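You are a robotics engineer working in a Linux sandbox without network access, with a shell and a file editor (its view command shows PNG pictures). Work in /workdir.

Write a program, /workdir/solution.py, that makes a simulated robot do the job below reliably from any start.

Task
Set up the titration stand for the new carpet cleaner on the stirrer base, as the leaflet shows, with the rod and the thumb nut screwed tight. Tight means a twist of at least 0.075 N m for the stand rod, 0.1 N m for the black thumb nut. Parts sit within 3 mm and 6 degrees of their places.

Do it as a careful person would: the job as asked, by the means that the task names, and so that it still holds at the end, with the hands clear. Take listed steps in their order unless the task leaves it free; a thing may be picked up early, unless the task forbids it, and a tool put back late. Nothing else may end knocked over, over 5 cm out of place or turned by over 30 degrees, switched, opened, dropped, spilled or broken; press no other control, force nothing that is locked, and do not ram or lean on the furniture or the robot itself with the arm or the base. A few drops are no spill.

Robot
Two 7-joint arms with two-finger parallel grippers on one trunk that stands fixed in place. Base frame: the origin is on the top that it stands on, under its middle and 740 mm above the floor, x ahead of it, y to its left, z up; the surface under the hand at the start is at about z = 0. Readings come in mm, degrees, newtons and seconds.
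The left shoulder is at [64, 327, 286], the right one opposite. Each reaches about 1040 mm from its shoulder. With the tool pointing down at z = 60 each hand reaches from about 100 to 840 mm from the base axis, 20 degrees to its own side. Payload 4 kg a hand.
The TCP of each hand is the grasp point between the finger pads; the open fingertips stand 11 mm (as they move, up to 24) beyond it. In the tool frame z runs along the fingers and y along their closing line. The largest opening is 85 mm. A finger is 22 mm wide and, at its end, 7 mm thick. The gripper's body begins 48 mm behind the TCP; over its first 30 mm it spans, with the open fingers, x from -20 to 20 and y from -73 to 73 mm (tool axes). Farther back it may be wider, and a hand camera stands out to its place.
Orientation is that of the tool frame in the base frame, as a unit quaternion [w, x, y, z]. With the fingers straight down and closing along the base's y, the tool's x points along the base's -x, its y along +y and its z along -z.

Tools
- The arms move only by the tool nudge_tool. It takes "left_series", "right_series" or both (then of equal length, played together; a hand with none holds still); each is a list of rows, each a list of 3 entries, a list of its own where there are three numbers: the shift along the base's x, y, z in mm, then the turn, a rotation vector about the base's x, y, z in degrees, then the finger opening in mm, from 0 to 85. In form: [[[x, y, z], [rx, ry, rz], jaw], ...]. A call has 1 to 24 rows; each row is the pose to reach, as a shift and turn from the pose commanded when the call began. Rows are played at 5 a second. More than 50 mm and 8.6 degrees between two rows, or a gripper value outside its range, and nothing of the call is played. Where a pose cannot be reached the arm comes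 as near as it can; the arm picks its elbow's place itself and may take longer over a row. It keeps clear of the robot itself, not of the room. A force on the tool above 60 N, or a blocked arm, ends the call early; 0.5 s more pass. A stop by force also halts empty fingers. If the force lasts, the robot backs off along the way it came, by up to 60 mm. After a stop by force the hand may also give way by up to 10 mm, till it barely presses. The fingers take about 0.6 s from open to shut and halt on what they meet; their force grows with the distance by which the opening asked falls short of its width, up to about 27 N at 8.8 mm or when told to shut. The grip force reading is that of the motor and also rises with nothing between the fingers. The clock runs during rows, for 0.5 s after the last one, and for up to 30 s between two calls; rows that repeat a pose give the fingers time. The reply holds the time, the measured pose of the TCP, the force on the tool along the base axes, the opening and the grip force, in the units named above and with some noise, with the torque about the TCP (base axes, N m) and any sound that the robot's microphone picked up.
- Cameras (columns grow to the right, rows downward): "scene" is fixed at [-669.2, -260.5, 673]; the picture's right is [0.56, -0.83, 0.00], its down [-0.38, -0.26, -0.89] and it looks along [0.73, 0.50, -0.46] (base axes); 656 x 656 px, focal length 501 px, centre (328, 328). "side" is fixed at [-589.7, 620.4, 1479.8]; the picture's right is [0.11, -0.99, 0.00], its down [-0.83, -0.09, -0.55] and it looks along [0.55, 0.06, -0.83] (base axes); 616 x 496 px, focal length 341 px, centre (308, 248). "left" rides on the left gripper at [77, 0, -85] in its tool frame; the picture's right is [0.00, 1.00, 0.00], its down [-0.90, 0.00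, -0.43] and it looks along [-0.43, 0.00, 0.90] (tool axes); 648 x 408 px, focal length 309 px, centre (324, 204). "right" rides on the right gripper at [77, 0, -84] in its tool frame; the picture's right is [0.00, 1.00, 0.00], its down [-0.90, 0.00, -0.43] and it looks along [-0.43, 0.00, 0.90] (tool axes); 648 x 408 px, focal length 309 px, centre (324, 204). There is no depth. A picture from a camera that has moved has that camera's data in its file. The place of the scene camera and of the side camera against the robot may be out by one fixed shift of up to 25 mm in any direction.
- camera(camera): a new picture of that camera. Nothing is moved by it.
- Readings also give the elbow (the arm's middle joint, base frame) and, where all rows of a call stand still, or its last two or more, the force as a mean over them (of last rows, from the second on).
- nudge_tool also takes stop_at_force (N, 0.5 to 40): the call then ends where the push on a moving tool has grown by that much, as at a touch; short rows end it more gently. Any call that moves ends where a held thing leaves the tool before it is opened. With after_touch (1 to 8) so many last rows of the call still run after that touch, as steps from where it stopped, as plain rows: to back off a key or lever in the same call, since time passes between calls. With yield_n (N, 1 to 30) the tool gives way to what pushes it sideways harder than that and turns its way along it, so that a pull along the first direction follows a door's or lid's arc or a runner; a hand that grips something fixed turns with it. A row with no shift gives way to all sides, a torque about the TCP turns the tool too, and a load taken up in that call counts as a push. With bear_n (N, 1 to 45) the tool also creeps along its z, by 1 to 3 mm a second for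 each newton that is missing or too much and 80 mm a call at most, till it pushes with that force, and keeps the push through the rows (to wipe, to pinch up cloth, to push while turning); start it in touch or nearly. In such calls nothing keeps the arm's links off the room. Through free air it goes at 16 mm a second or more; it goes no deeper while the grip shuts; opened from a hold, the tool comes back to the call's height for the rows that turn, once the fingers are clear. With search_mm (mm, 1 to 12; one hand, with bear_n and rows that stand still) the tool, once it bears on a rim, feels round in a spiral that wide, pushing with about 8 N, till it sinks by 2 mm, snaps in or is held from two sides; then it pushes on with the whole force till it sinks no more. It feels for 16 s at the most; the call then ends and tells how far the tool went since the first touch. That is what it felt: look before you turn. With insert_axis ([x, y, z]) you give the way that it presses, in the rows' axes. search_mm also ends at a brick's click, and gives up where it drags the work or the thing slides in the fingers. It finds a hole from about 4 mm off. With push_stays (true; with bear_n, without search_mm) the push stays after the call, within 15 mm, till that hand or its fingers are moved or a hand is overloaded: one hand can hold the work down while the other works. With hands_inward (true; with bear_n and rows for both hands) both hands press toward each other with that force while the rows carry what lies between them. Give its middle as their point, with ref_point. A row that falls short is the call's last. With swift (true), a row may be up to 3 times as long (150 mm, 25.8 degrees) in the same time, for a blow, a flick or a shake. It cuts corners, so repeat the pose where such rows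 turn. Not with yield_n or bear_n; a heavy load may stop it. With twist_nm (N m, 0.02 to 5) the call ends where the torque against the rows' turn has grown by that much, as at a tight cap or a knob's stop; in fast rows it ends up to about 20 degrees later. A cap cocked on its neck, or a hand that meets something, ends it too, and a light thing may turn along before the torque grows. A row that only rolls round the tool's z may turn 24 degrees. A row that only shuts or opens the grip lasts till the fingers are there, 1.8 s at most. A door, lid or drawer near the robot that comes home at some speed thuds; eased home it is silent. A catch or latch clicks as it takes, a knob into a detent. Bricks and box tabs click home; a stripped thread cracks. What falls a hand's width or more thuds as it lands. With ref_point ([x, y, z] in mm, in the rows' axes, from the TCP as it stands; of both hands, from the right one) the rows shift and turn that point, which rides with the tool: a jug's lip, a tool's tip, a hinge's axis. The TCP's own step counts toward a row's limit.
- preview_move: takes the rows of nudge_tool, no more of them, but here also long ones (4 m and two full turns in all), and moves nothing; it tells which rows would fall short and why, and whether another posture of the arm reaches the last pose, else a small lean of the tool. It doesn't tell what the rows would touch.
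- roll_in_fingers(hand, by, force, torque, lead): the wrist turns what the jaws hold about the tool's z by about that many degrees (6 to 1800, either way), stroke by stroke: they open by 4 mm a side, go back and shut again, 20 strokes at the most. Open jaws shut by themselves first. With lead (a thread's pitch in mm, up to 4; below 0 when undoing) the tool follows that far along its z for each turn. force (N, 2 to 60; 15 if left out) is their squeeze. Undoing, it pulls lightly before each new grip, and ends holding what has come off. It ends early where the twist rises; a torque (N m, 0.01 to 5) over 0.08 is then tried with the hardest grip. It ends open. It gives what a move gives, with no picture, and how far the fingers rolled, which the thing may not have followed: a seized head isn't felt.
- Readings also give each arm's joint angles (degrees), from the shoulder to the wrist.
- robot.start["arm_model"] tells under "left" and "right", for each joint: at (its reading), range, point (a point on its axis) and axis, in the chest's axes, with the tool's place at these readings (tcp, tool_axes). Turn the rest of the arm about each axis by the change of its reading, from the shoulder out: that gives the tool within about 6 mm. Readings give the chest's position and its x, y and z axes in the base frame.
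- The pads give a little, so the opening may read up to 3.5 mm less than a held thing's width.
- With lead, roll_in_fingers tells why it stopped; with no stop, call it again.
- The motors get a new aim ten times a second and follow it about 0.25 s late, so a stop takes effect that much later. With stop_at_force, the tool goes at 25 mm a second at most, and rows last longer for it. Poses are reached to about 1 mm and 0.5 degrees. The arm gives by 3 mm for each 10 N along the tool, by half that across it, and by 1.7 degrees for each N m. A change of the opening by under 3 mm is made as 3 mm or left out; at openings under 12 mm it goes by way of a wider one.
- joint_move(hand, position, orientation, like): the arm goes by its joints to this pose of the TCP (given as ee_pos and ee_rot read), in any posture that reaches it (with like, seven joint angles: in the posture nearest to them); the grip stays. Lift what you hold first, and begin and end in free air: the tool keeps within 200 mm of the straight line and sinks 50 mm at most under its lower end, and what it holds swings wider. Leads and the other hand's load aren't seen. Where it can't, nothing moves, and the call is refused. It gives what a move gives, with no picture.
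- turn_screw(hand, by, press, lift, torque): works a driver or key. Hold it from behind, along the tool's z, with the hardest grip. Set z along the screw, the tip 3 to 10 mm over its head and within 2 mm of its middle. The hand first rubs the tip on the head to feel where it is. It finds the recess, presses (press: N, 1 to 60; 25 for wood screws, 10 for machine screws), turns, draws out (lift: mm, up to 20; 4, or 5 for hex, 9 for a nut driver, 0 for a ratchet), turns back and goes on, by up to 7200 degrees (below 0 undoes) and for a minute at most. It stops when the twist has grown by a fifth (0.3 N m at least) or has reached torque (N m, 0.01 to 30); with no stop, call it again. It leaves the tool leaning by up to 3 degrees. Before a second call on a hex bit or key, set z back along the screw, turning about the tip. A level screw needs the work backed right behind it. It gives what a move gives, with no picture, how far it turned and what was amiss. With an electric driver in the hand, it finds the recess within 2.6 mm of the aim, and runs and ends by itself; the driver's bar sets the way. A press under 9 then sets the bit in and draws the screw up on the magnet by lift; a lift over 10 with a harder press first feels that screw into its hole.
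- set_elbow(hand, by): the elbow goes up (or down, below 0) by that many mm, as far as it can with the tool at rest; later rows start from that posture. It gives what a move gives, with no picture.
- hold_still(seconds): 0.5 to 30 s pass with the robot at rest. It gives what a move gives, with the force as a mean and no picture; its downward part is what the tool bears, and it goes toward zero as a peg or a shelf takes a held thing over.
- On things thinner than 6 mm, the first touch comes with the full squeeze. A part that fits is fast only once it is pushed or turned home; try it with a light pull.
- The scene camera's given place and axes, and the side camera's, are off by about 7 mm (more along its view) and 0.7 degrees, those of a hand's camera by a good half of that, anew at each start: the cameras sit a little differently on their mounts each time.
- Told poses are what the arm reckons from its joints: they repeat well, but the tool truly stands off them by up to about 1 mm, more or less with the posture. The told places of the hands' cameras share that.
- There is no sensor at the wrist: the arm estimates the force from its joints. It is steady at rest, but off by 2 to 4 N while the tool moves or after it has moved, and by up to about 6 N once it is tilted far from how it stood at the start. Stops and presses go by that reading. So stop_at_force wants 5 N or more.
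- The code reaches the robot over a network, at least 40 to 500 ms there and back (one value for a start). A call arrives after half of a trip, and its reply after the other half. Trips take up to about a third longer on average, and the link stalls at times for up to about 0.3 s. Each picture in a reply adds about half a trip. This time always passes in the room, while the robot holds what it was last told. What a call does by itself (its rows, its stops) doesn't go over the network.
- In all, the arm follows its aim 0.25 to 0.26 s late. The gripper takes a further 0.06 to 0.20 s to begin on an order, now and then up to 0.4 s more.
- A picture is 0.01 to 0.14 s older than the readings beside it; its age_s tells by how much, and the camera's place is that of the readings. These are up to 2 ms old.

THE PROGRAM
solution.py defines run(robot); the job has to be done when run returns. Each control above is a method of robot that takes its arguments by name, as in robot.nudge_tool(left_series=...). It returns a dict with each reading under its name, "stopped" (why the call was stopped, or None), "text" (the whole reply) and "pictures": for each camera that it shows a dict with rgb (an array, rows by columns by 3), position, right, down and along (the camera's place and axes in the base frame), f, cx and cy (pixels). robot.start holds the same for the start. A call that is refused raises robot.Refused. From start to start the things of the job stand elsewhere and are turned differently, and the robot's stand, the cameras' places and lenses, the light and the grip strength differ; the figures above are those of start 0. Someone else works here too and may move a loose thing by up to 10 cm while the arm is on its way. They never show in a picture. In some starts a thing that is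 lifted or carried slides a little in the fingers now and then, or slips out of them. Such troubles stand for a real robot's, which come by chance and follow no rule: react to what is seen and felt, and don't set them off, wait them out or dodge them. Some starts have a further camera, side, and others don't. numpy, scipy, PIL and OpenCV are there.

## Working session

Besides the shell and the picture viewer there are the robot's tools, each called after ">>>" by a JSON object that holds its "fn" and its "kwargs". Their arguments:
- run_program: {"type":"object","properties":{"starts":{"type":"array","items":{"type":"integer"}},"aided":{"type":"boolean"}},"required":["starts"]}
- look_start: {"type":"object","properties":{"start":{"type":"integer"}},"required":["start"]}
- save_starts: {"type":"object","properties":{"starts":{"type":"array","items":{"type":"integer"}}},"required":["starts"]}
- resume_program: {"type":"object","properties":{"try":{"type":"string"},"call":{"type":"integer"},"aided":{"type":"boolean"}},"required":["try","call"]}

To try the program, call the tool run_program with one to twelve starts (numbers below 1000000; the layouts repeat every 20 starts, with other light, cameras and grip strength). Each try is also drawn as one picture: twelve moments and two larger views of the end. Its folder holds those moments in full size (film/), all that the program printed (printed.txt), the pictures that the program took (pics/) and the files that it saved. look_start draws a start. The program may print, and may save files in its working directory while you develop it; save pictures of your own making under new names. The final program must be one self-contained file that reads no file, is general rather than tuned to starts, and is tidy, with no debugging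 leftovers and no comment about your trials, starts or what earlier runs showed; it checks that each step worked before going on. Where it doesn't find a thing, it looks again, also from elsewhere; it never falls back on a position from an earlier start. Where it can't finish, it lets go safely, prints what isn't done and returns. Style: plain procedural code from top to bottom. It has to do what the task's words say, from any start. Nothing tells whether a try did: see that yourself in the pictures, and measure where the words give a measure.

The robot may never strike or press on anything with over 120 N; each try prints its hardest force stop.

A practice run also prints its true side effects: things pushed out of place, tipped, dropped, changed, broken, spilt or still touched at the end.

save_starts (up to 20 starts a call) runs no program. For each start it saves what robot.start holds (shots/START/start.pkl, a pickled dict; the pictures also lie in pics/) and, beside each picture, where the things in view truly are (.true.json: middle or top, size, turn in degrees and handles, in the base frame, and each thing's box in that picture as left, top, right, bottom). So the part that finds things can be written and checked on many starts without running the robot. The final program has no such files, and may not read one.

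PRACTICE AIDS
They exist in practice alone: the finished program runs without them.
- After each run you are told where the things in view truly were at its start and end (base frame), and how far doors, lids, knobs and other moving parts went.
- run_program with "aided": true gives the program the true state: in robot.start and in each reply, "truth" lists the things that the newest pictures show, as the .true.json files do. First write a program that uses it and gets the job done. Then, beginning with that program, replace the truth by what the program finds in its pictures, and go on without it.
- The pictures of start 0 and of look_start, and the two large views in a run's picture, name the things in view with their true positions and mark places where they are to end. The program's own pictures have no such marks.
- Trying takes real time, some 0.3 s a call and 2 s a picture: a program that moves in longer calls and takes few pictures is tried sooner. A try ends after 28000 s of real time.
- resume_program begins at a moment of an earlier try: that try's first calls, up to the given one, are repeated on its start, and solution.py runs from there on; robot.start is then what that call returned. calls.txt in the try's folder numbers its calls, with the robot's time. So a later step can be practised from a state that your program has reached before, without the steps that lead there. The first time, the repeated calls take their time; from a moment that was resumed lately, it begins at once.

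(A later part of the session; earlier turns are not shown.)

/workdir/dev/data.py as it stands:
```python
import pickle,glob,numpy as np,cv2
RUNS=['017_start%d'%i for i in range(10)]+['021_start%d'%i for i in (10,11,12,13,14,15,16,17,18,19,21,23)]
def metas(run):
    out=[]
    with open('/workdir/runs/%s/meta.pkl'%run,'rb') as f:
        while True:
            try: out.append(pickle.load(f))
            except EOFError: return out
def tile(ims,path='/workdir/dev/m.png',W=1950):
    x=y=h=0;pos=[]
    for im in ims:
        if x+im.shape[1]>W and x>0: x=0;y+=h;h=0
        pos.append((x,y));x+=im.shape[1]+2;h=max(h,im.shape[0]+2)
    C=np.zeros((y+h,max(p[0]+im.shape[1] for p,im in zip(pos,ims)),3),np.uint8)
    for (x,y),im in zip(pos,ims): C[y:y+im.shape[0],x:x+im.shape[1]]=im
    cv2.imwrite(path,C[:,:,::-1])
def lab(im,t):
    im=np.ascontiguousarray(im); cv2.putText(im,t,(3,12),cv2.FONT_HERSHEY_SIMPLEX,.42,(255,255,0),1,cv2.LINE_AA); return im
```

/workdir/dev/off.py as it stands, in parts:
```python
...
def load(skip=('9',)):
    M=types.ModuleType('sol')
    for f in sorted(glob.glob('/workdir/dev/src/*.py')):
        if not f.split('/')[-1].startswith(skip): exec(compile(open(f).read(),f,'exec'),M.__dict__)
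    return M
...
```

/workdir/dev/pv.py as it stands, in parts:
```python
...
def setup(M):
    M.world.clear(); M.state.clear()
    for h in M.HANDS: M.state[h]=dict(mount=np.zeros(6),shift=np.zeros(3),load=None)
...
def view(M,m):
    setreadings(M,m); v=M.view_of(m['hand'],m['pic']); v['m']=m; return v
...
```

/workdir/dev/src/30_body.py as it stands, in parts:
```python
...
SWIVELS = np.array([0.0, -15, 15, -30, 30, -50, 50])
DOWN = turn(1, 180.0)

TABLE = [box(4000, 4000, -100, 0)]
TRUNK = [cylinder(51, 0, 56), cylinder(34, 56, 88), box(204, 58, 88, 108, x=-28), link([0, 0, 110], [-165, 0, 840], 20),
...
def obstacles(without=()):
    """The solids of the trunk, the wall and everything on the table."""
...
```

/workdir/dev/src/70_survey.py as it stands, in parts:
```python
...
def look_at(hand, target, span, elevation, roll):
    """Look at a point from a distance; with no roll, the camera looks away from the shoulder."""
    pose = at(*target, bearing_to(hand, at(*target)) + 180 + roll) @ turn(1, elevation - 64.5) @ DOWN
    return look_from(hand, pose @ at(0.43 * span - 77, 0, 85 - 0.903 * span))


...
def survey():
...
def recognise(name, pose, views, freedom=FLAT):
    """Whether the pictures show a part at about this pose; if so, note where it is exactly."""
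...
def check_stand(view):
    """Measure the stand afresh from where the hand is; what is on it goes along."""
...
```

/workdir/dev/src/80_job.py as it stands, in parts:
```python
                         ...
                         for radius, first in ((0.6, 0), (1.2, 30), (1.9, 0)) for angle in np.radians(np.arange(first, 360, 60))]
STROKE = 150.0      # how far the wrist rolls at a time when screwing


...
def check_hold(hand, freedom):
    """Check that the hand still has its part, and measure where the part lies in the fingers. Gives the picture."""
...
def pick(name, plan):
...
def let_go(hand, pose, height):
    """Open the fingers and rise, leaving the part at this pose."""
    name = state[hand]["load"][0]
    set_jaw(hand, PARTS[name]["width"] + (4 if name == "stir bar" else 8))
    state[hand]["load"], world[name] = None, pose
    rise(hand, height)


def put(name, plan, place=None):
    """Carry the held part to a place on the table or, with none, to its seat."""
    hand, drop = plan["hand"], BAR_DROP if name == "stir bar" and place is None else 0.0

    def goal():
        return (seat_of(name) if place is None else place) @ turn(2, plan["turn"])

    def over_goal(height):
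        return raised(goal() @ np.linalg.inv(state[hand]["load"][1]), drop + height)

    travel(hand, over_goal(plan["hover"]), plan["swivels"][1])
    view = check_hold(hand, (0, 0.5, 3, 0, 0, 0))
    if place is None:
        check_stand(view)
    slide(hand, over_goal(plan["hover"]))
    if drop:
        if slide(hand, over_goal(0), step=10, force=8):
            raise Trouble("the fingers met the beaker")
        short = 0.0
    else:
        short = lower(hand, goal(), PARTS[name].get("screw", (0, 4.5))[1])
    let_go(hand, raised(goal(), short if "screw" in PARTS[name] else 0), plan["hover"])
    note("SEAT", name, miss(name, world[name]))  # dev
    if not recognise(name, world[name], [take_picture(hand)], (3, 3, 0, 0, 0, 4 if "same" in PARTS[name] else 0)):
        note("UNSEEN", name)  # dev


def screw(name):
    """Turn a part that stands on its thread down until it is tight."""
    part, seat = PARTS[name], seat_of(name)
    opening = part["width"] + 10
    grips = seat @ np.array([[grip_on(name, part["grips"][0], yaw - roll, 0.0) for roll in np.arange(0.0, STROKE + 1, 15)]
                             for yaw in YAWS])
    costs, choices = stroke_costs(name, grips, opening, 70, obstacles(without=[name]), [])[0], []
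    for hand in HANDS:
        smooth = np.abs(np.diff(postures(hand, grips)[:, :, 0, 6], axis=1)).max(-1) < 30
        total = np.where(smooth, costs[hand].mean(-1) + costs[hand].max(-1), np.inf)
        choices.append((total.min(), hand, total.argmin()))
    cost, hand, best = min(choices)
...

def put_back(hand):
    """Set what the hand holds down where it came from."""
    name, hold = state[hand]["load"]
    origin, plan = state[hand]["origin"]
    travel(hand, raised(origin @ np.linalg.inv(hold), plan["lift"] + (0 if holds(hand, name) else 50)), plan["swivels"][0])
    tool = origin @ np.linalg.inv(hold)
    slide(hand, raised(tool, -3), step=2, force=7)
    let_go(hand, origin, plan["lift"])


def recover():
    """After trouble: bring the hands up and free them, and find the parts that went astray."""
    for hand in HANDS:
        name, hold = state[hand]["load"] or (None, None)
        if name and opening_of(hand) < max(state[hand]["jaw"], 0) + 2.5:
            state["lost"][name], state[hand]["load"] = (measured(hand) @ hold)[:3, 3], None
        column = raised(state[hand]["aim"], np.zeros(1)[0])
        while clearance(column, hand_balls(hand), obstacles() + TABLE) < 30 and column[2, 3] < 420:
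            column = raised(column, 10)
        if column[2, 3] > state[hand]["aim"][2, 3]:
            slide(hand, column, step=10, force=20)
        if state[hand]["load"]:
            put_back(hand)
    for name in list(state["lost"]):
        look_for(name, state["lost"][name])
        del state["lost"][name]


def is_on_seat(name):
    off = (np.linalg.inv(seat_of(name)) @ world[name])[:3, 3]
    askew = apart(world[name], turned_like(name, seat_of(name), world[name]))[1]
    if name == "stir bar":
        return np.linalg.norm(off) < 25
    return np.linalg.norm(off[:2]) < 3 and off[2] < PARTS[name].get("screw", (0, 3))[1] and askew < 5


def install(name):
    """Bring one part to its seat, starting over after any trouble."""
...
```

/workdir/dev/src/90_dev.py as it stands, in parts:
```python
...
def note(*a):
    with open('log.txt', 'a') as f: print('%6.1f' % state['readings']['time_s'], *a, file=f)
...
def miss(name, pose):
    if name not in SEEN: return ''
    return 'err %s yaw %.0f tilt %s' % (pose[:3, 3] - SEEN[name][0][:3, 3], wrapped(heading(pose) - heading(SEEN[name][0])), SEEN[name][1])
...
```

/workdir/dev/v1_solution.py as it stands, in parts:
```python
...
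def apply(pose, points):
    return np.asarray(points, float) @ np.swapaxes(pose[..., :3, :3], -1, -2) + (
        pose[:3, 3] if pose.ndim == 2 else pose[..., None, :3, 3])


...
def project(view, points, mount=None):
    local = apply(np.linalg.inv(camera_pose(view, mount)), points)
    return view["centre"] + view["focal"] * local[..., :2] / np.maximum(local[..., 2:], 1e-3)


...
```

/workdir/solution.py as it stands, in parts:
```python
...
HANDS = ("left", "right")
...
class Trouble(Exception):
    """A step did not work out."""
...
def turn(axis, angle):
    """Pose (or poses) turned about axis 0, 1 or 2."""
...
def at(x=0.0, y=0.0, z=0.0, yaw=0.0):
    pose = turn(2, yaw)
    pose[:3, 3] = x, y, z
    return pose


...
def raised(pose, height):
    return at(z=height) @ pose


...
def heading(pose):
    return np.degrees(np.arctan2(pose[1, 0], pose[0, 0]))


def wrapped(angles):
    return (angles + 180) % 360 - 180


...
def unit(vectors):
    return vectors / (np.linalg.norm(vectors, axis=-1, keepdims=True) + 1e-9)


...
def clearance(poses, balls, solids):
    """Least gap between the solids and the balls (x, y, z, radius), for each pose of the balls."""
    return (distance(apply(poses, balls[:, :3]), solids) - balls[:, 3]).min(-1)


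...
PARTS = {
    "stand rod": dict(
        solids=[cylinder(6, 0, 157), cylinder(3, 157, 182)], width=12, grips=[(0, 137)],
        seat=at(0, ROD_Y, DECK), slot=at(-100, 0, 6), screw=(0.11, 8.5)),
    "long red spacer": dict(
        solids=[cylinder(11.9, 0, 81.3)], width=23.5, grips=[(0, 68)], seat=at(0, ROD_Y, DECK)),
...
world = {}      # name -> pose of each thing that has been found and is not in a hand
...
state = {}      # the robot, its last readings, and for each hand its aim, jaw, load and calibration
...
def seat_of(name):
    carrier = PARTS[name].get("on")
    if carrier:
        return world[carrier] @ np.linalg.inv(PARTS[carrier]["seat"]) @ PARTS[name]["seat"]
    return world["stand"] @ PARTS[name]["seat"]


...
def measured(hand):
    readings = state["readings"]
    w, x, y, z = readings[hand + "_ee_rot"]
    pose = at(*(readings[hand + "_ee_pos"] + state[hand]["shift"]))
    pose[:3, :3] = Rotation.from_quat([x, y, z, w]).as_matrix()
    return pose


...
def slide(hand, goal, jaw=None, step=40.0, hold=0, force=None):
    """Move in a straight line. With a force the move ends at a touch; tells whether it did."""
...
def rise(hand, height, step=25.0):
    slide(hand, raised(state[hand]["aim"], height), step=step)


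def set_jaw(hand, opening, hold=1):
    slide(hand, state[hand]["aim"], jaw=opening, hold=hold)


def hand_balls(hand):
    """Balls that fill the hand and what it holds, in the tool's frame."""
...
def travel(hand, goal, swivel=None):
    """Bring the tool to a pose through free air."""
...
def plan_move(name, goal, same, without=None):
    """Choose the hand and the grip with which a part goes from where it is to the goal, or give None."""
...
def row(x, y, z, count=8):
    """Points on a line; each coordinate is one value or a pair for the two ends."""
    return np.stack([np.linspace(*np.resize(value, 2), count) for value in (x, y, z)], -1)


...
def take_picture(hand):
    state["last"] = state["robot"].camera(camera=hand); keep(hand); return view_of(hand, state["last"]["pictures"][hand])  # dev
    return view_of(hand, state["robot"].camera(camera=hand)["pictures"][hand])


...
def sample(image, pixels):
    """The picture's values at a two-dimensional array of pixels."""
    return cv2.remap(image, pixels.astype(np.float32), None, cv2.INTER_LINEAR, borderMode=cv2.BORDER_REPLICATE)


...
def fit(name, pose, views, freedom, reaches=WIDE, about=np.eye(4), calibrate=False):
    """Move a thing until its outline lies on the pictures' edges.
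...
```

```bash
cd /workdir; python3 - <<'E'
import sys; sys.path.insert(0,'dev')
from data import *
ims=[cv2.imread('runs/002_start2/leaf%d.png'%i)[:,:,::-1] for i in range(10)]
tile(ims)
E
```

```text
(no output)
```

View /workdir/dev/m.png

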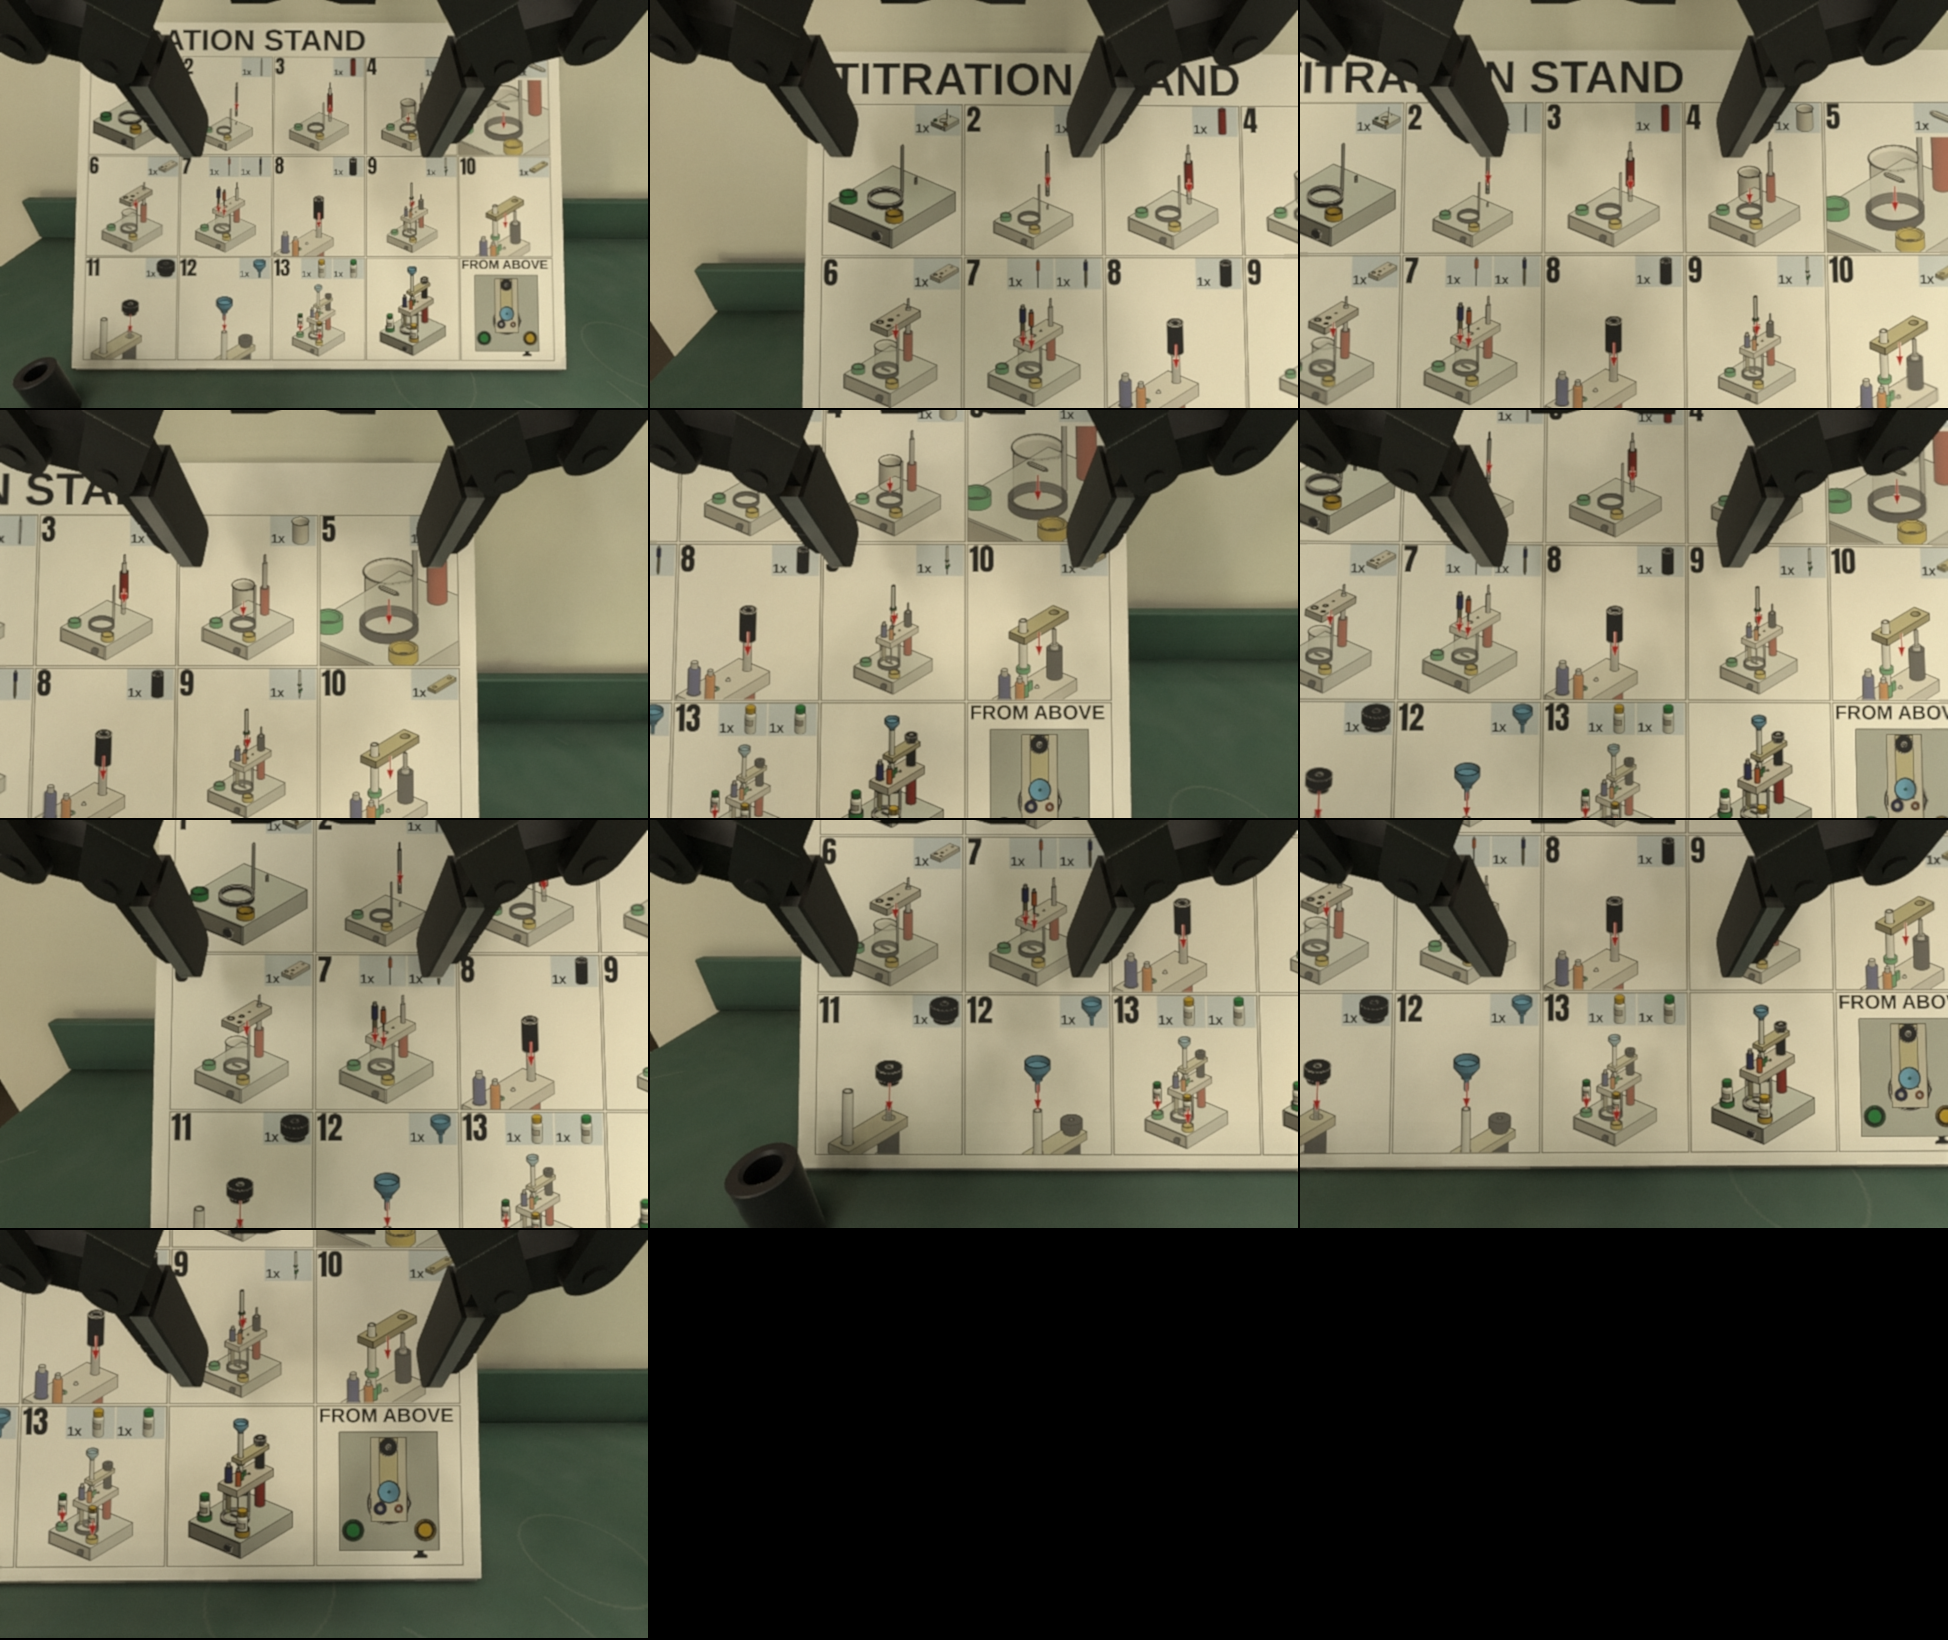

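```bash
cd /workdir; cat > /tmp/t13.py <<'E'
import sys; sys.path.insert(0,'/workdir/dev')
from pv import *
M=load(); ims=[]
for r in ['022_start1','022_start5','022_start11']+['021_start%d'%i for i in (10,11,14,15,16,17,18,19)]:
    setup(M)
    for m in metas(r):
        if m['tag'] in('seat:stir bar','put:stir bar'):
            v=view(M,m); c=M.project(v,M.apply(m['world']['stand'],[[0,-20,53]]))[0].astype(int)
            im=m['pic']['rgb'][max(c[1]-55,0):c[1]+55,c[0]-55:c[0]+55]
            ims.append(lab(cv2.resize(im,None,fx=4,fy=4,interpolation=cv2.INTER_CUBIC),r))
tile(ims,W=1800)
E
python3 /tmp/t13.py
```

```text
(no output)
```

View /workdir/dev/m.png

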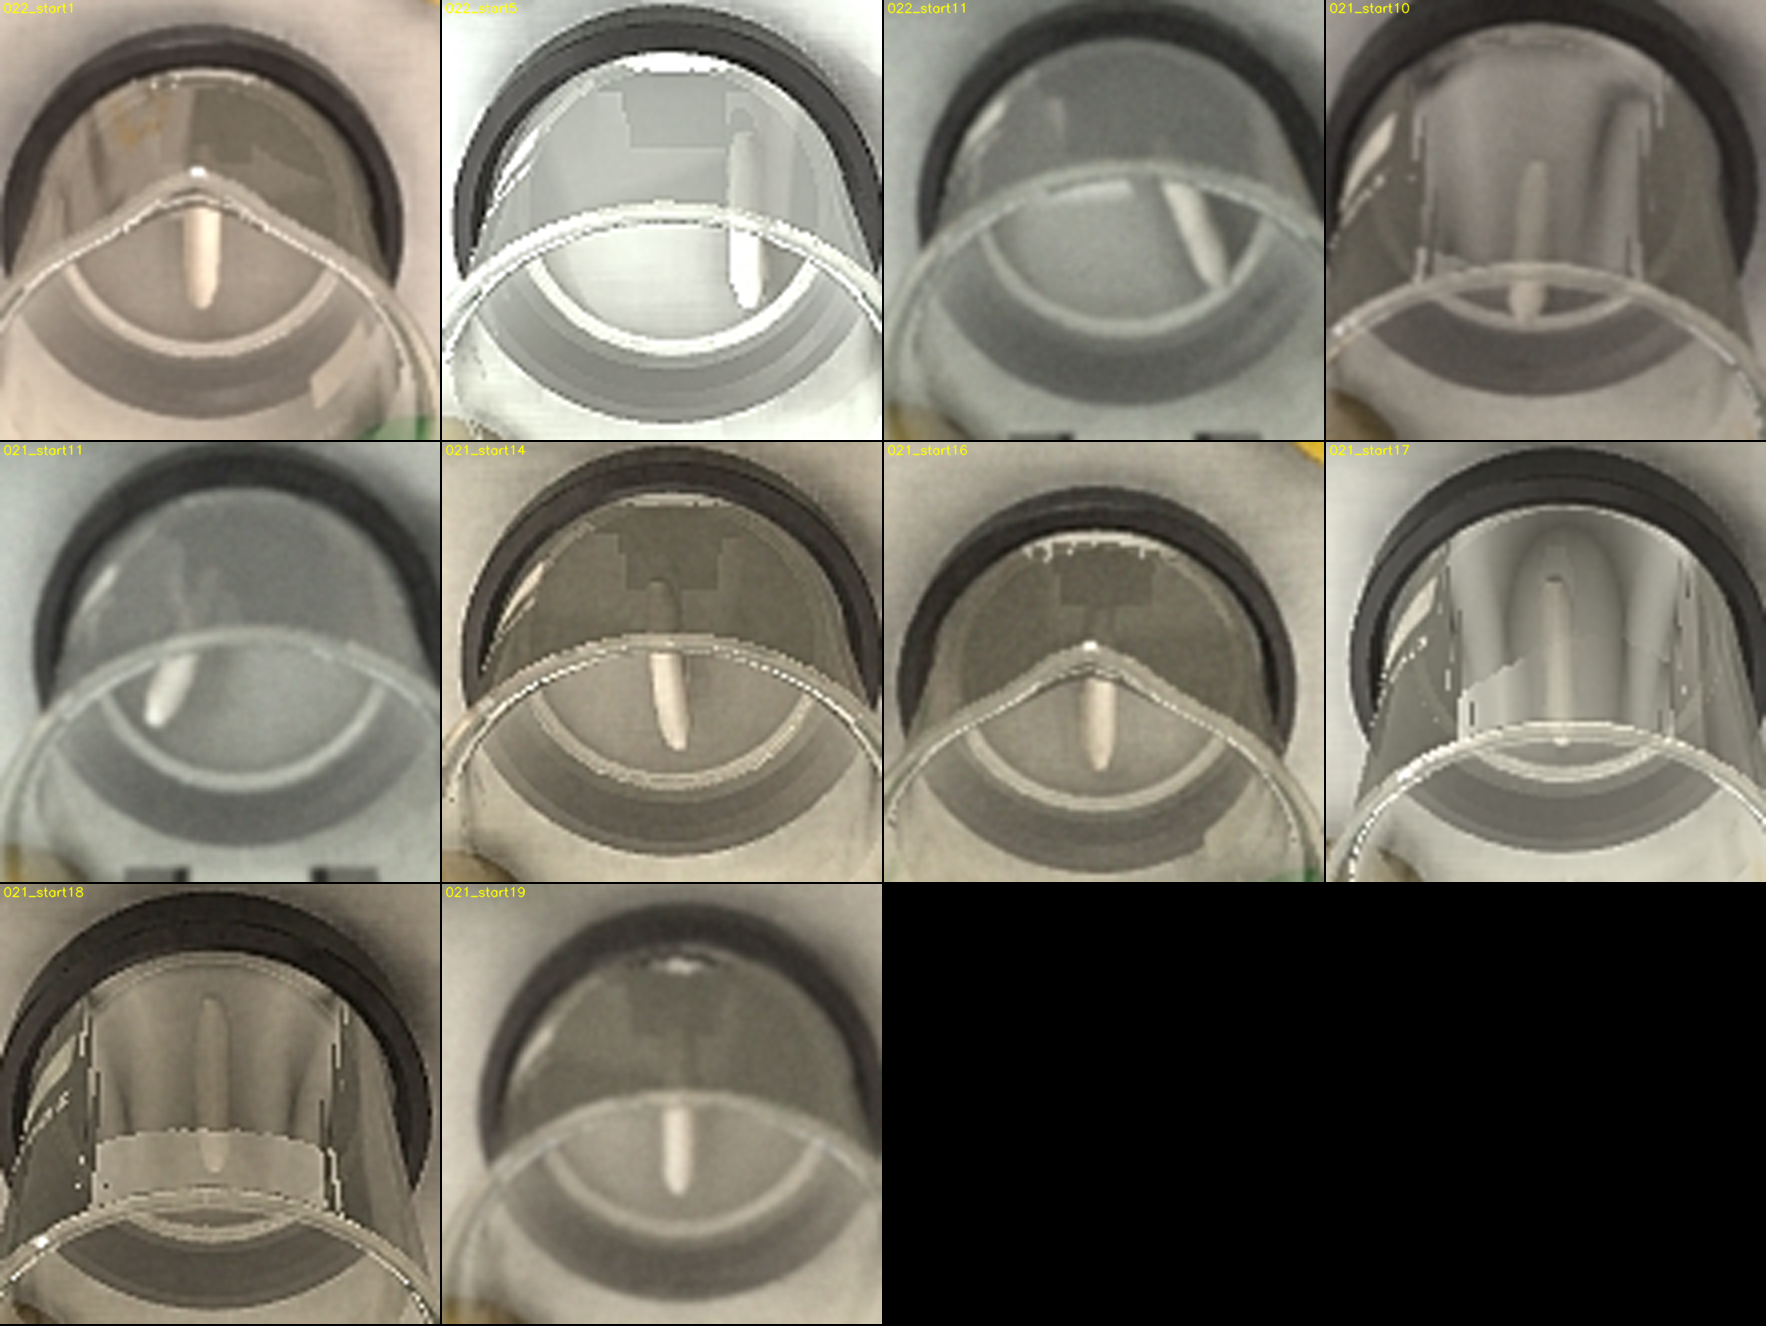

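```bash
cd /workdir; python3 - <<'E'
p='dev/src/80_job.py'; s=open(p).read()
a=s.index("def screw(name):"); b=s.index("def put_back(hand):"); c=s.index("def recover():")
screw=s[a:b]; put_back=s[b:c]
head=s[:a]; tail=s[c:]
head=head.replace('''STROKE = 150.0      # how far the wrist rolls at a time when screwing
''','')
head=head.replace('''    set_jaw(hand, PARTS[name]["width"] + (4 if name == "stir bar" else 8))
''','''    for spare in (-3, 0.2, 4) if name == "stir bar" else (8,):
        set_jaw(hand, PARTS[name]["width"] + spare)
''')
head=head.replace('''    if not recognise(name, world[name], [take_picture(hand)]''','''    if drop:
        look_into_beaker(hand)
    elif not recognise(name, world[name], [take_picture(hand)]''')
open('dev/src/80_job.py','w').write(head+put_back.rstrip()+'\n')
open('dev/src/82_screw.py','w').write('''

# ---------------------------------------------------------------- screwing

STROKE = 150.0      # how far the wrist rolls at a time


'''+screw.rstrip()+'\n')
tail=tail.replace('''    if name == "stir bar":
        return np.linalg.norm(off) < 25
''','''    if name == "stir bar":
        return np.linalg.norm(off) < FLOOR_RADIUS
''')
tail=tail.replace('''                    screw(name)
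''','''                    screw(name)
                if name == "stir bar":
                    centre_bar()
''')
open('dev/src/86_run.py','w').write('''

# ---------------------------------------------------------------- the job

'''+tail)
E
cat > dev/src/84_bar.py <<'E'


# ---------------------------------------------------------------- the stir bar in the beaker

PROBE = "temperature probe"
FLOOR_RADIUS = 26.5
# Where the probe's tip can touch the bar, and the way that it pushes there, in the bar's frame.
PUSHES = [(np.array(point) * side, np.array(way) * side) for side in (1, -1) for point, way in
          [((along, -6, 0), (0, 1, 0)) for along in (-10, -5, 0, 5, 10)] + [((-16.5, 0, 0), (1, 0, 0))]]


def look_into_beaker(hand):
    """Bring the camera straight over the beaker and find the stir bar: a streak brighter than all round it."""
    seat, aim = seat_of("stir bar"), state[hand]["aim"]
    pose = at(*(seat[:3, 3] - apply(aim, CAMERA))[:2]) @ aim
    while clearance(pose, hand_balls(hand), obstacles()) < 12:
        pose = raised(pose, 10)
    travel(hand, pose)
    view = check_hold(hand, (0, 0.3, 3, 0, 0, 0)) if state[hand]["load"] else take_picture(hand)
    check_stand(view)
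    seat, steps = seat_of("stir bar"), np.arange(-22.0, 23)
    poses = np.array([at(x, y) for x in steps for y in steps])[:, None] @ turn(2, np.arange(-90.0, 90, 6))
    poses = seat @ poses[np.linalg.norm(apply(poses, row((-13, 13), 0, 0, 2)), axis=-1).max(-1) < FLOOR_RADIUS - 2]
    brightness = np.log(view["image"].mean(-1) + 6)
    core, left, right, ends = (sample(brightness, project(view, apply(poses, points))).mean(-1) for points in (
        row((-12, 12), 0, 5), row((-11, 11), 5.5, 5), row((-11, 11), -5.5, 5), row((-17.5, 17.5), 0, 5, 2)))
    contrast = core - 0.7 * np.maximum(left, right) - 0.3 * ends
    pose, support = fit("stir bar", poses[contrast.argmax()], [view], (1, 1, 0, 0, 0, 3), (3, 2, 1.5))
    note("  in beaker %.2f %.2f" % (contrast.max(), support), (np.linalg.inv(seat) @ pose)[:2, 3], "%.0f" % heading(np.linalg.inv(seat) @ pose), miss("stir bar", pose))  # dev
    world["stir bar"] = pose


def bar_error(bar):
    """How far the bar is off its seat: the distance and the angle."""
    bar = np.linalg.inv(seat_of("stir bar")) @ bar
    return np.linalg.norm(bar[:2, 3]), abs(wrapped(2 * heading(bar))) / 2


def bar_is_centred():
    off, askew = bar_error(world["stir bar"])
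    return off < 1.8 and askew < 3.5


def best_push():
    """Start and end of the push that brings the bar nearest to its seat; an off-centre push also turns it."""
    bar, centre, best = world["stir bar"], seat_of("stir bar")[:3, 3], (np.inf, None, None)
    for point, way in PUSHES:
        starts = [start for start in apply(bar, [point - way * gap for gap in (3.5, 2.5, 1.5, 0.7)])
                  if np.linalg.norm(start - centre) < FLOOR_RADIUS - 2]
        lever = np.cross(point, way)[2]
        for length in np.arange(0.5, 8.1, 0.5) if starts else []:
            share = length / (100 + lever ** 2)
            off, askew = bar_error(bar @ at(*(100 * share * way), np.degrees(lever * share)))
            if np.hypot(off, askew / 3) < best[0]:
                best = np.hypot(off, askew / 3), starts[0], apply(bar, point + way * length)
    note("  push", *[apply(np.linalg.inv(bar), p) for p in best[1:]], "%.1f" % best[0])  # dev
    return best[1:]


def centre_bar():
    """The fingers cannot reach the beaker's floor: where the bar has rolled aside, nudge it with the steel probe."""
    if bar_is_centred():
        return
    goal = raised(seat_of("stir bar"), 2.0)
    plan = plan_move(PROBE, goal, None, "stir bar")
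    if plan is None:
        raise Trouble("no grip on the probe reaches into the beaker")
    hand = plan["hand"]

    def tool_for(tip, height=0.0):
        return at(*(tip - goal[:3, 3])[:2], height) @ goal @ turn(2, plan["turn"]) @ np.linalg.inv(state[hand]["load"][1])

    pick(PROBE, plan)
    travel(hand, tool_for(goal[:3, 3], 95), plan["swivels"][1])
    for _ in range(16):
        look_into_beaker(hand)
        if bar_is_centred():
            if EXP(): continue  # dev
            break
        start, end = best_push()
        travel(hand, tool_for(start, 95), plan["swivels"][1])
        if slide(hand, tool_for(start), step=4, force=7):
            note("  touched %.1f" % (measured(hand)[2, 3] - tool_for(start)[2, 3]), state["readings"][hand + "_ft_force"])  # dev
            rise(hand, 1.5)
        height = state[hand]["aim"][2, 3] - tool_for(start)[2, 3]
        if height < 4.5:
            slide(hand, tool_for(end, height), step=1.0, force=7)
            slide(hand, tool_for(end + unit(start - end), height))
        rise(hand, 95 - height)
    put_back(hand)
E
python3 - <<'E'
p='/workdir/dev/src/30_body.py'; s=open(p).read()
s=s.replace('''DOWN = turn(1, 180.0)
''','''DOWN = turn(1, 180.0)
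CAMERA = np.array([77.0, 0.0, -85.0])
''')
open(p,'w').write(s)
p='/workdir/dev/src/70_survey.py'; s=open(p).read()
s=s.replace("pose @ at(0.43 * span - 77, 0, 85 - 0.903 * span))","pose @ at(*(span * np.array([0.43, 0, -0.903]) - CAMERA)))")
open(p,'w').write(s)
E
cat >> dev/src/90_dev.py <<'E'
def EXP(): return False
E
cat > dev/exp_nudge.py <<'E'

RNG = None
_bar_is_centred = bar_is_centred
def run(robot):
    global RNG, bar_error, FLOOR_RADIUS
    state.update(robot=robot, readings=robot.start, clutter=285.0, lost={})
    for hand in HANDS:
        state[hand] = dict(jaw=85.0, load=None, mount=np.zeros(6), shift=np.zeros(3))
        state[hand]["aim"] = measured(hand)
    RNG = np.random.default_rng(int(abs(robot.start['left_ee_pos'][0] * 10)))
    survey()
    install('beaker')
    real = PARTS['stir bar']['seat']
    g = globals(); cb = g['centre_bar']; g['centre_bar'] = lambda: None
    install('stir bar')
    be = g['bar_error']
    for rep in range(4):
        target = at(*RNG.uniform([-6, -15], [6, 15]), 0, RNG.uniform(-35, 35))
        def fake(bar):
            bar = np.linalg.inv(seat_of('stir bar') @ target) @ bar
            return np.linalg.norm(bar[:2, 3]), abs(wrapped(2 * heading(bar))) / 2
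        for f, tag in ((be, 'HOME'), (fake, 'AWAY')):
            g['bar_error'] = f
            note(tag, target[:2, 3], heading(target))
            try: cb()
            except Trouble as t: note('TROUBLE', t); recover()
E
cat dev/src/*.py dev/exp_nudge.py > solution.py; python3 -m py_compile solution.py
```

```text
(no output)
```

>>> {"fn": "run_program", "kwargs": {"starts": [2,5,16,19], "aided": true}}

```text
start 2: the program ran to its end; ended at 1382 s after 692 calls; force stops 0; side effects: none; picture: runs/025_start2/film.png
truly, at the start (base frame, mm): titration beaker middle [365.0, 334.0, 41.0], turned 12.0 degrees; large stir bar middle [305.0, 44.0, 4.0], turned -113.0 degrees; long red spacer middle [151.0, 350.0, 41.0], turned -112.0 degrees; short black spacer middle [487.0, 271.0, 25.0], turned 32.0 degrees; electrode head middle [143.0, 167.0, 10.0], turned 117.0 degrees; plug-head pH electrode middle [355.0, -395.0, 77.0], turned -90.0 degrees; temperature probe middle [355.0, -445.0, 78.0], turned -90.0 degrees; short burette middle [359.0, -295.0, 140.0], turned -90.0 degrees; burette arm middle [442.0, 61.0, 6.0], turned -159.0 degrees; burette funnel middle [355.0, -345.0, 98.0], turned -90.0 degrees; green cleaner vial middle [373.0, 264.0, 33.0], turned 178.0 degrees; yellow cleaner vial middle [355.0, 405.0, 33.0], turned 38.0 degrees; stand rod middle [355.0, -245.0, 98.0], turned -90.0 degrees; black thumb nut middle [220.0, -259.0, 10.0], turned 174.0 degrees; leaflet middle [616.0, 75.0, 133.0], turned -90.0 degrees; titration stirrer base middle [308.0, -95.0, 75.0], turned -90.0 degrees
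truly, at the end (base frame, mm): titration beaker middle [294.0, -95.0, 86.0], turned -95.0 degrees; large stir bar middle [296.0, -98.0, 53.0], turned -71.0 degrees; long red spacer middle [151.0, 350.0, 41.0], turned -112.0 degrees; short black spacer middle [487.0, 271.0, 25.0], turned 32.0 degrees; electrode head middle [143.0, 167.0, 10.0], turned 117.0 degrees; plug-head pH electrode middle [355.0, -395.0, 77.0], turned -90.0 degrees; temperature probe middle [354.0, -446.0, 78.0], turned -80.0 degrees; short burette middle [359.0, -295.0, 140.0], turned -90.0 degrees; burette arm middle [442.0, 61.0, 6.0], turned -159.0 degrees; burette funnel middle [355.0, -345.0, 98.0], turned -90.0 degrees; green cleaner vial middle [373.0, 264.0, 33.0], turned 178.0 degrees; yellow cleaner vial middle [355.0, 405.0, 33.0], turned 38.0 degrees; stand rod middle [355.0, -245.0, 98.0], turned -90.0 degrees; black thumb nut middle [220.0, -259.0, 10.0], turned 174.0 degrees; titration stirrer base middle [308.0, -95.0, 75.0], turned -90.0 degrees
truly, parts that move: light switch rocker turns from -7 (shut) to 7 (open) degrees: 7 at the start, 7 to 7 on the way, 7 at the end
stir bar: the stir bar is not where it was

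start 5: the program crashed; ended at 987 s after 525 calls; force stops 0; side effects: none; picture: runs/025_start5/film.png
truly, at the start (base frame, mm): titration beaker middle [458.0, 469.0, 41.0], turned -128.0 degrees; large stir bar middle [627.0, 311.0, 4.0], turned 52.0 degrees; long red spacer middle [521.0, 170.0, 41.0], turned 73.0 degrees; short black spacer middle [437.0, 574.0, 25.0], turned 67.0 degrees; electrode head middle [664.0, 470.0, 10.0], turned 159.0 degrees; plug-head pH electrode middle [184.0, -35.0, 77.0], turned -135.0 degrees; temperature probe middle [149.0, -71.0, 78.0], turned -135.0 degrees; short burette middle [258.0, 32.0, 140.0], turned -135.0 degrees; burette arm middle [370.0, 18.0, 6.0], turned -146.0 degrees; burette funnel middle [219.0, 0.0, 98.0], turned -135.0 degrees; green cleaner vial middle [252.0, 428.0, 33.0], turned 156.0 degrees; yellow cleaner vial middle [563.0, 356.0, 33.0], turned -151.0 degrees; stand rod middle [290.0, 71.0, 98.0], turned -135.0 degrees; black thumb nut middle [205.0, 247.0, 10.0], turned 176.0 degrees; titration stirrer base middle [363.0, 210.0, 75.0], turned -135.0 degrees; leaflet middle [700.0, 113.0, 133.0], turned -135.0 degrees
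truly, at the end (base frame, mm): titration beaker middle [354.0, 219.0, 86.0], turned -134.0 degrees; large stir bar middle [361.0, 219.0, 53.0], turned 35.0 degrees; long red spacer middle [521.0, 170.0, 41.0], turned 73.0 degrees; short black spacer middle [437.0, 574.0, 25.0], turned 67.0 degrees; electrode head middle [664.0, 470.0, 10.0], turned 159.0 degrees; plug-head pH electrode middle [184.0, -35.0, 77.0], turned -135.0 degrees; temperature probe middle [63.0, 43.0, 7.0], turned 174.0 degrees; short burette middle [258.0, 32.0, 140.0], turned -135.0 degrees; burette arm middle [370.0, 18.0, 6.0], turned -146.0 degrees; burette funnel middle [219.0, 0.0, 98.0], turned -135.0 degrees; green cleaner vial middle [252.0, 428.0, 33.0], turned 156.0 degrees; yellow cleaner vial middle [563.0, 356.0, 33.0], turned -151.0 degrees; stand rod middle [290.0, 71.0, 98.0], turned -135.0 degrees; black thumb nut middle [205.0, 247.0, 10.0], turned 176.0 degrees; tissue box middle [198.0, -389.0, 85.0], turned -123.0 degrees; titration stirrer base middle [363.0, 210.0, 75.0], turned -135.0 degrees
truly, parts that move: light switch rocker turns from -7 (shut) to 7 (open) degrees: 7 at the start, 7 to 7 on the way, 7 at the end
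Traceback (most recent call last):
  File "solution.py", line 1523, in run
    try: cb()
         ~~^^
  File "solution.py", line 1389, in centre_bar
    put_back(hand)
    ~~~~~~~~^^^^^^
  File "solution.py", line 1257, in put_back
    travel(hand, raised(origin @ np.linalg.inv(hold), plan["lift"] + (0 if holds(hand, name) else 50)), plan["swivels"][0])
    ~~~~~~^^^^^^^^^^^^^^^^^^^^^^^^^^^^^^^^^^^^^^^^^^^^^^^^^^^^^^^^^^^^^^^^^^^^^^^^^^^^^^^^^^^^^^^^^^^^^^^^^^^^^^^^^^^^^^^^^
  File "solution.py", line 506, in travel
    swing(hand, path[i - 1], path[i], goal if i == len(path) - 1 else forward(hand, path[i])[2])
    ~~~~~^^^^^^^^^^^^^^^^^^^^^^^^^^^^^^^^^^^^^^^^^^^^^^^^^^^^^^^^^^^^^^^^^^^^^^^^^^^^^^^^^^^^^^^
  File "solution.py", line 489, in swing
    check_arrival(hand, goal)
    ~~~~~~~~~~~~~^^^^^^^^^^^^
  File "solution.py", line 370, in check_arrival
    raise Trouble(f"the {hand} hand did not get where it was sent")
<run_path>.Trouble: the left hand did not get where it was sent

During handling of the above exception, another exception occurred:

Traceback (most recent call last):
  File "solution.py", line 1524, in run
    except Trouble as t: note('TROUBLE', t); recover()
                                             ~~~~~~~^^
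  File "solution.py", line 1408, in recover
    look_for(name, state["lost"][name])
    ~~~~~~~~^^^^^^^^^^^^^^^^^^^^^^^^^^^
  File "solution.py", line 1111, in look_for
    raise Trouble(f"the {name} was not found")
<run_path>.Trouble: the temperature probe was not found

start 16: the program ran to its end; ended at 1379 s after 681 calls; force stops 0; side effects: none; picture: runs/025_start16/film.png
truly, at the start (base frame, mm): titration beaker middle [500.0, 365.0, 41.0], turned -85.0 degrees; large stir bar middle [362.0, 323.0, 4.0], turned -166.0 degrees; long red spacer middle [137.0, 224.0, 41.0], turned 55.0 degrees; short black spacer middle [402.0, 105.0, 25.0], turned -146.0 degrees; electrode head middle [426.0, 212.0, 10.0], turned -171.0 degrees; plug-head pH electrode middle [42.0, -177.0, 77.0], turned -135.0 degrees; temperature probe middle [7.0, -212.0, 78.0], turned -135.0 degrees; short burette middle [116.0, -109.0, 140.0], turned -135.0 degrees; burette arm middle [599.0, 277.0, 6.0], turned -110.0 degrees; burette funnel middle [78.0, -141.0, 98.0], turned -135.0 degrees; green cleaner vial middle [164.0, 280.0, 33.0], turned 177.0 degrees; yellow cleaner vial middle [676.0, 308.0, 33.0], turned 161.0 degrees; stand rod middle [149.0, -71.0, 98.0], turned -135.0 degrees; black thumb nut middle [322.0, 148.0, 10.0], turned -153.0 degrees; leaflet middle [559.0, -29.0, 133.0], turned -135.0 degrees; titration stirrer base middle [222.0, 68.0, 75.0], turned -135.0 degrees
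truly, at the end (base frame, mm): titration beaker middle [211.0, 77.0, 86.0], turned -138.0 degrees; large stir bar middle [207.0, 83.0, 53.0], turned 42.0 degrees; long red spacer middle [137.0, 224.0, 41.0], turned 55.0 degrees; short black spacer middle [402.0, 105.0, 25.0], turned -146.0 degrees; electrode head middle [426.0, 212.0, 10.0], turned -171.0 degrees; plug-head pH electrode middle [42.0, -177.0, 77.0], turned -135.0 degrees; temperature probe middle [6.0, -212.0, 78.0], turned -131.0 degrees; short burette middle [116.0, -109.0, 140.0], turned -135.0 degrees; burette arm middle [599.0, 277.0, 6.0], turned -110.0 degrees; burette funnel middle [78.0, -141.0, 98.0], turned -135.0 degrees; green cleaner vial middle [164.0, 280.0, 33.0], turned 177.0 degrees; yellow cleaner vial middle [676.0, 308.0, 33.0], turned 161.0 degrees; stand rod middle [149.0, -71.0, 98.0], turned -135.0 degrees; black thumb nut middle [322.0, 148.0, 10.0], turned -153.0 degrees; tissue box middle [57.0, -530.0, 85.0], turned -123.0 degrees; titration stirrer base middle [222.0, 68.0, 75.0], turned -135.0 degrees
truly, parts that move: light switch rocker turns from -7 (shut) to 7 (open) degrees: 7 at the start, 7 to 7 on the way, 7 at the end
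beaker: the beaker does not go down
beaker: the beaker has shifted

start 19: the program ran to its end; ended at 1025 s after 510 calls; force stops 0; side effects: none; picture: runs/025_start19/film.png
truly, at the start (base frame, mm): titration beaker middle [543.0, 649.0, 41.0], turned 154.0 degrees; long red spacer middle [798.0, 292.0, 41.0], turned -1.0 degrees; short black spacer middle [631.0, 518.0, 25.0], turned 140.0 degrees; electrode head middle [646.0, 337.0, 10.0], turned 3.0 degrees; plug-head pH electrode middle [184.0, -35.0, 77.0], turned -135.0 degrees; temperature probe middle [148.0, -71.0, 78.0], turned -135.0 degrees; short burette middle [258.0, 32.0, 140.0], turned -135.0 degrees; burette arm middle [425.0, 382.0, 6.0], turned -55.0 degrees; burette funnel middle [219.0, 0.0, 98.0], turned -135.0 degrees; green cleaner vial middle [836.0, 355.0, 33.0], turned 110.0 degrees; yellow cleaner vial middle [467.0, 469.0, 33.0], turned -120.0 degrees; stand rod middle [290.0, 71.0, 98.0], turned -135.0 degrees; black thumb nut middle [447.0, 74.0, 10.0], turned 132.0 degrees; titration stirrer base middle [363.0, 210.0, 75.0], turned -135.0 degrees; leaflet middle [649.0, 64.0, 133.0], turned -134.0 degrees
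truly, at the end (base frame, mm): titration beaker middle [353.0, 220.0, 86.0], turned -135.0 degrees; large stir bar middle [354.0, 214.0, 53.0], turned -154.0 degrees; long red spacer middle [798.0, 292.0, 41.0], turned -1.0 degrees; short black spacer middle [631.0, 518.0, 25.0], turned 140.0 degrees; electrode head middle [646.0, 337.0, 10.0], turned 3.0 degrees; plug-head pH electrode middle [184.0, -35.0, 77.0], turned -135.0 degrees; temperature probe middle [150.0, -71.0, 78.0], turned -142.0 degrees; short burette middle [258.0, 32.0, 140.0], turned -135.0 degrees; burette arm middle [425.0, 382.0, 6.0], turned -55.0 degrees; burette funnel middle [219.0, 0.0, 98.0], turned -135.0 degrees; green cleaner vial middle [836.0, 355.0, 33.0], turned 110.0 degrees; yellow cleaner vial middle [467.0, 469.0, 33.0], turned -120.0 degrees; stand rod middle [290.0, 71.0, 98.0], turned -135.0 degrees; black thumb nut middle [447.0, 74.0, 10.0], turned 132.0 degrees; tissue box middle [198.0, -389.0, 85.0], turned -123.0 degrees; titration stirrer base middle [363.0, 210.0, 75.0], turned -135.0 degrees
truly, parts that move: light switch rocker turns from -7 (shut) to 7 (open) degrees: 7 at the start, 7 to 7 on the way, 7 at the end
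```

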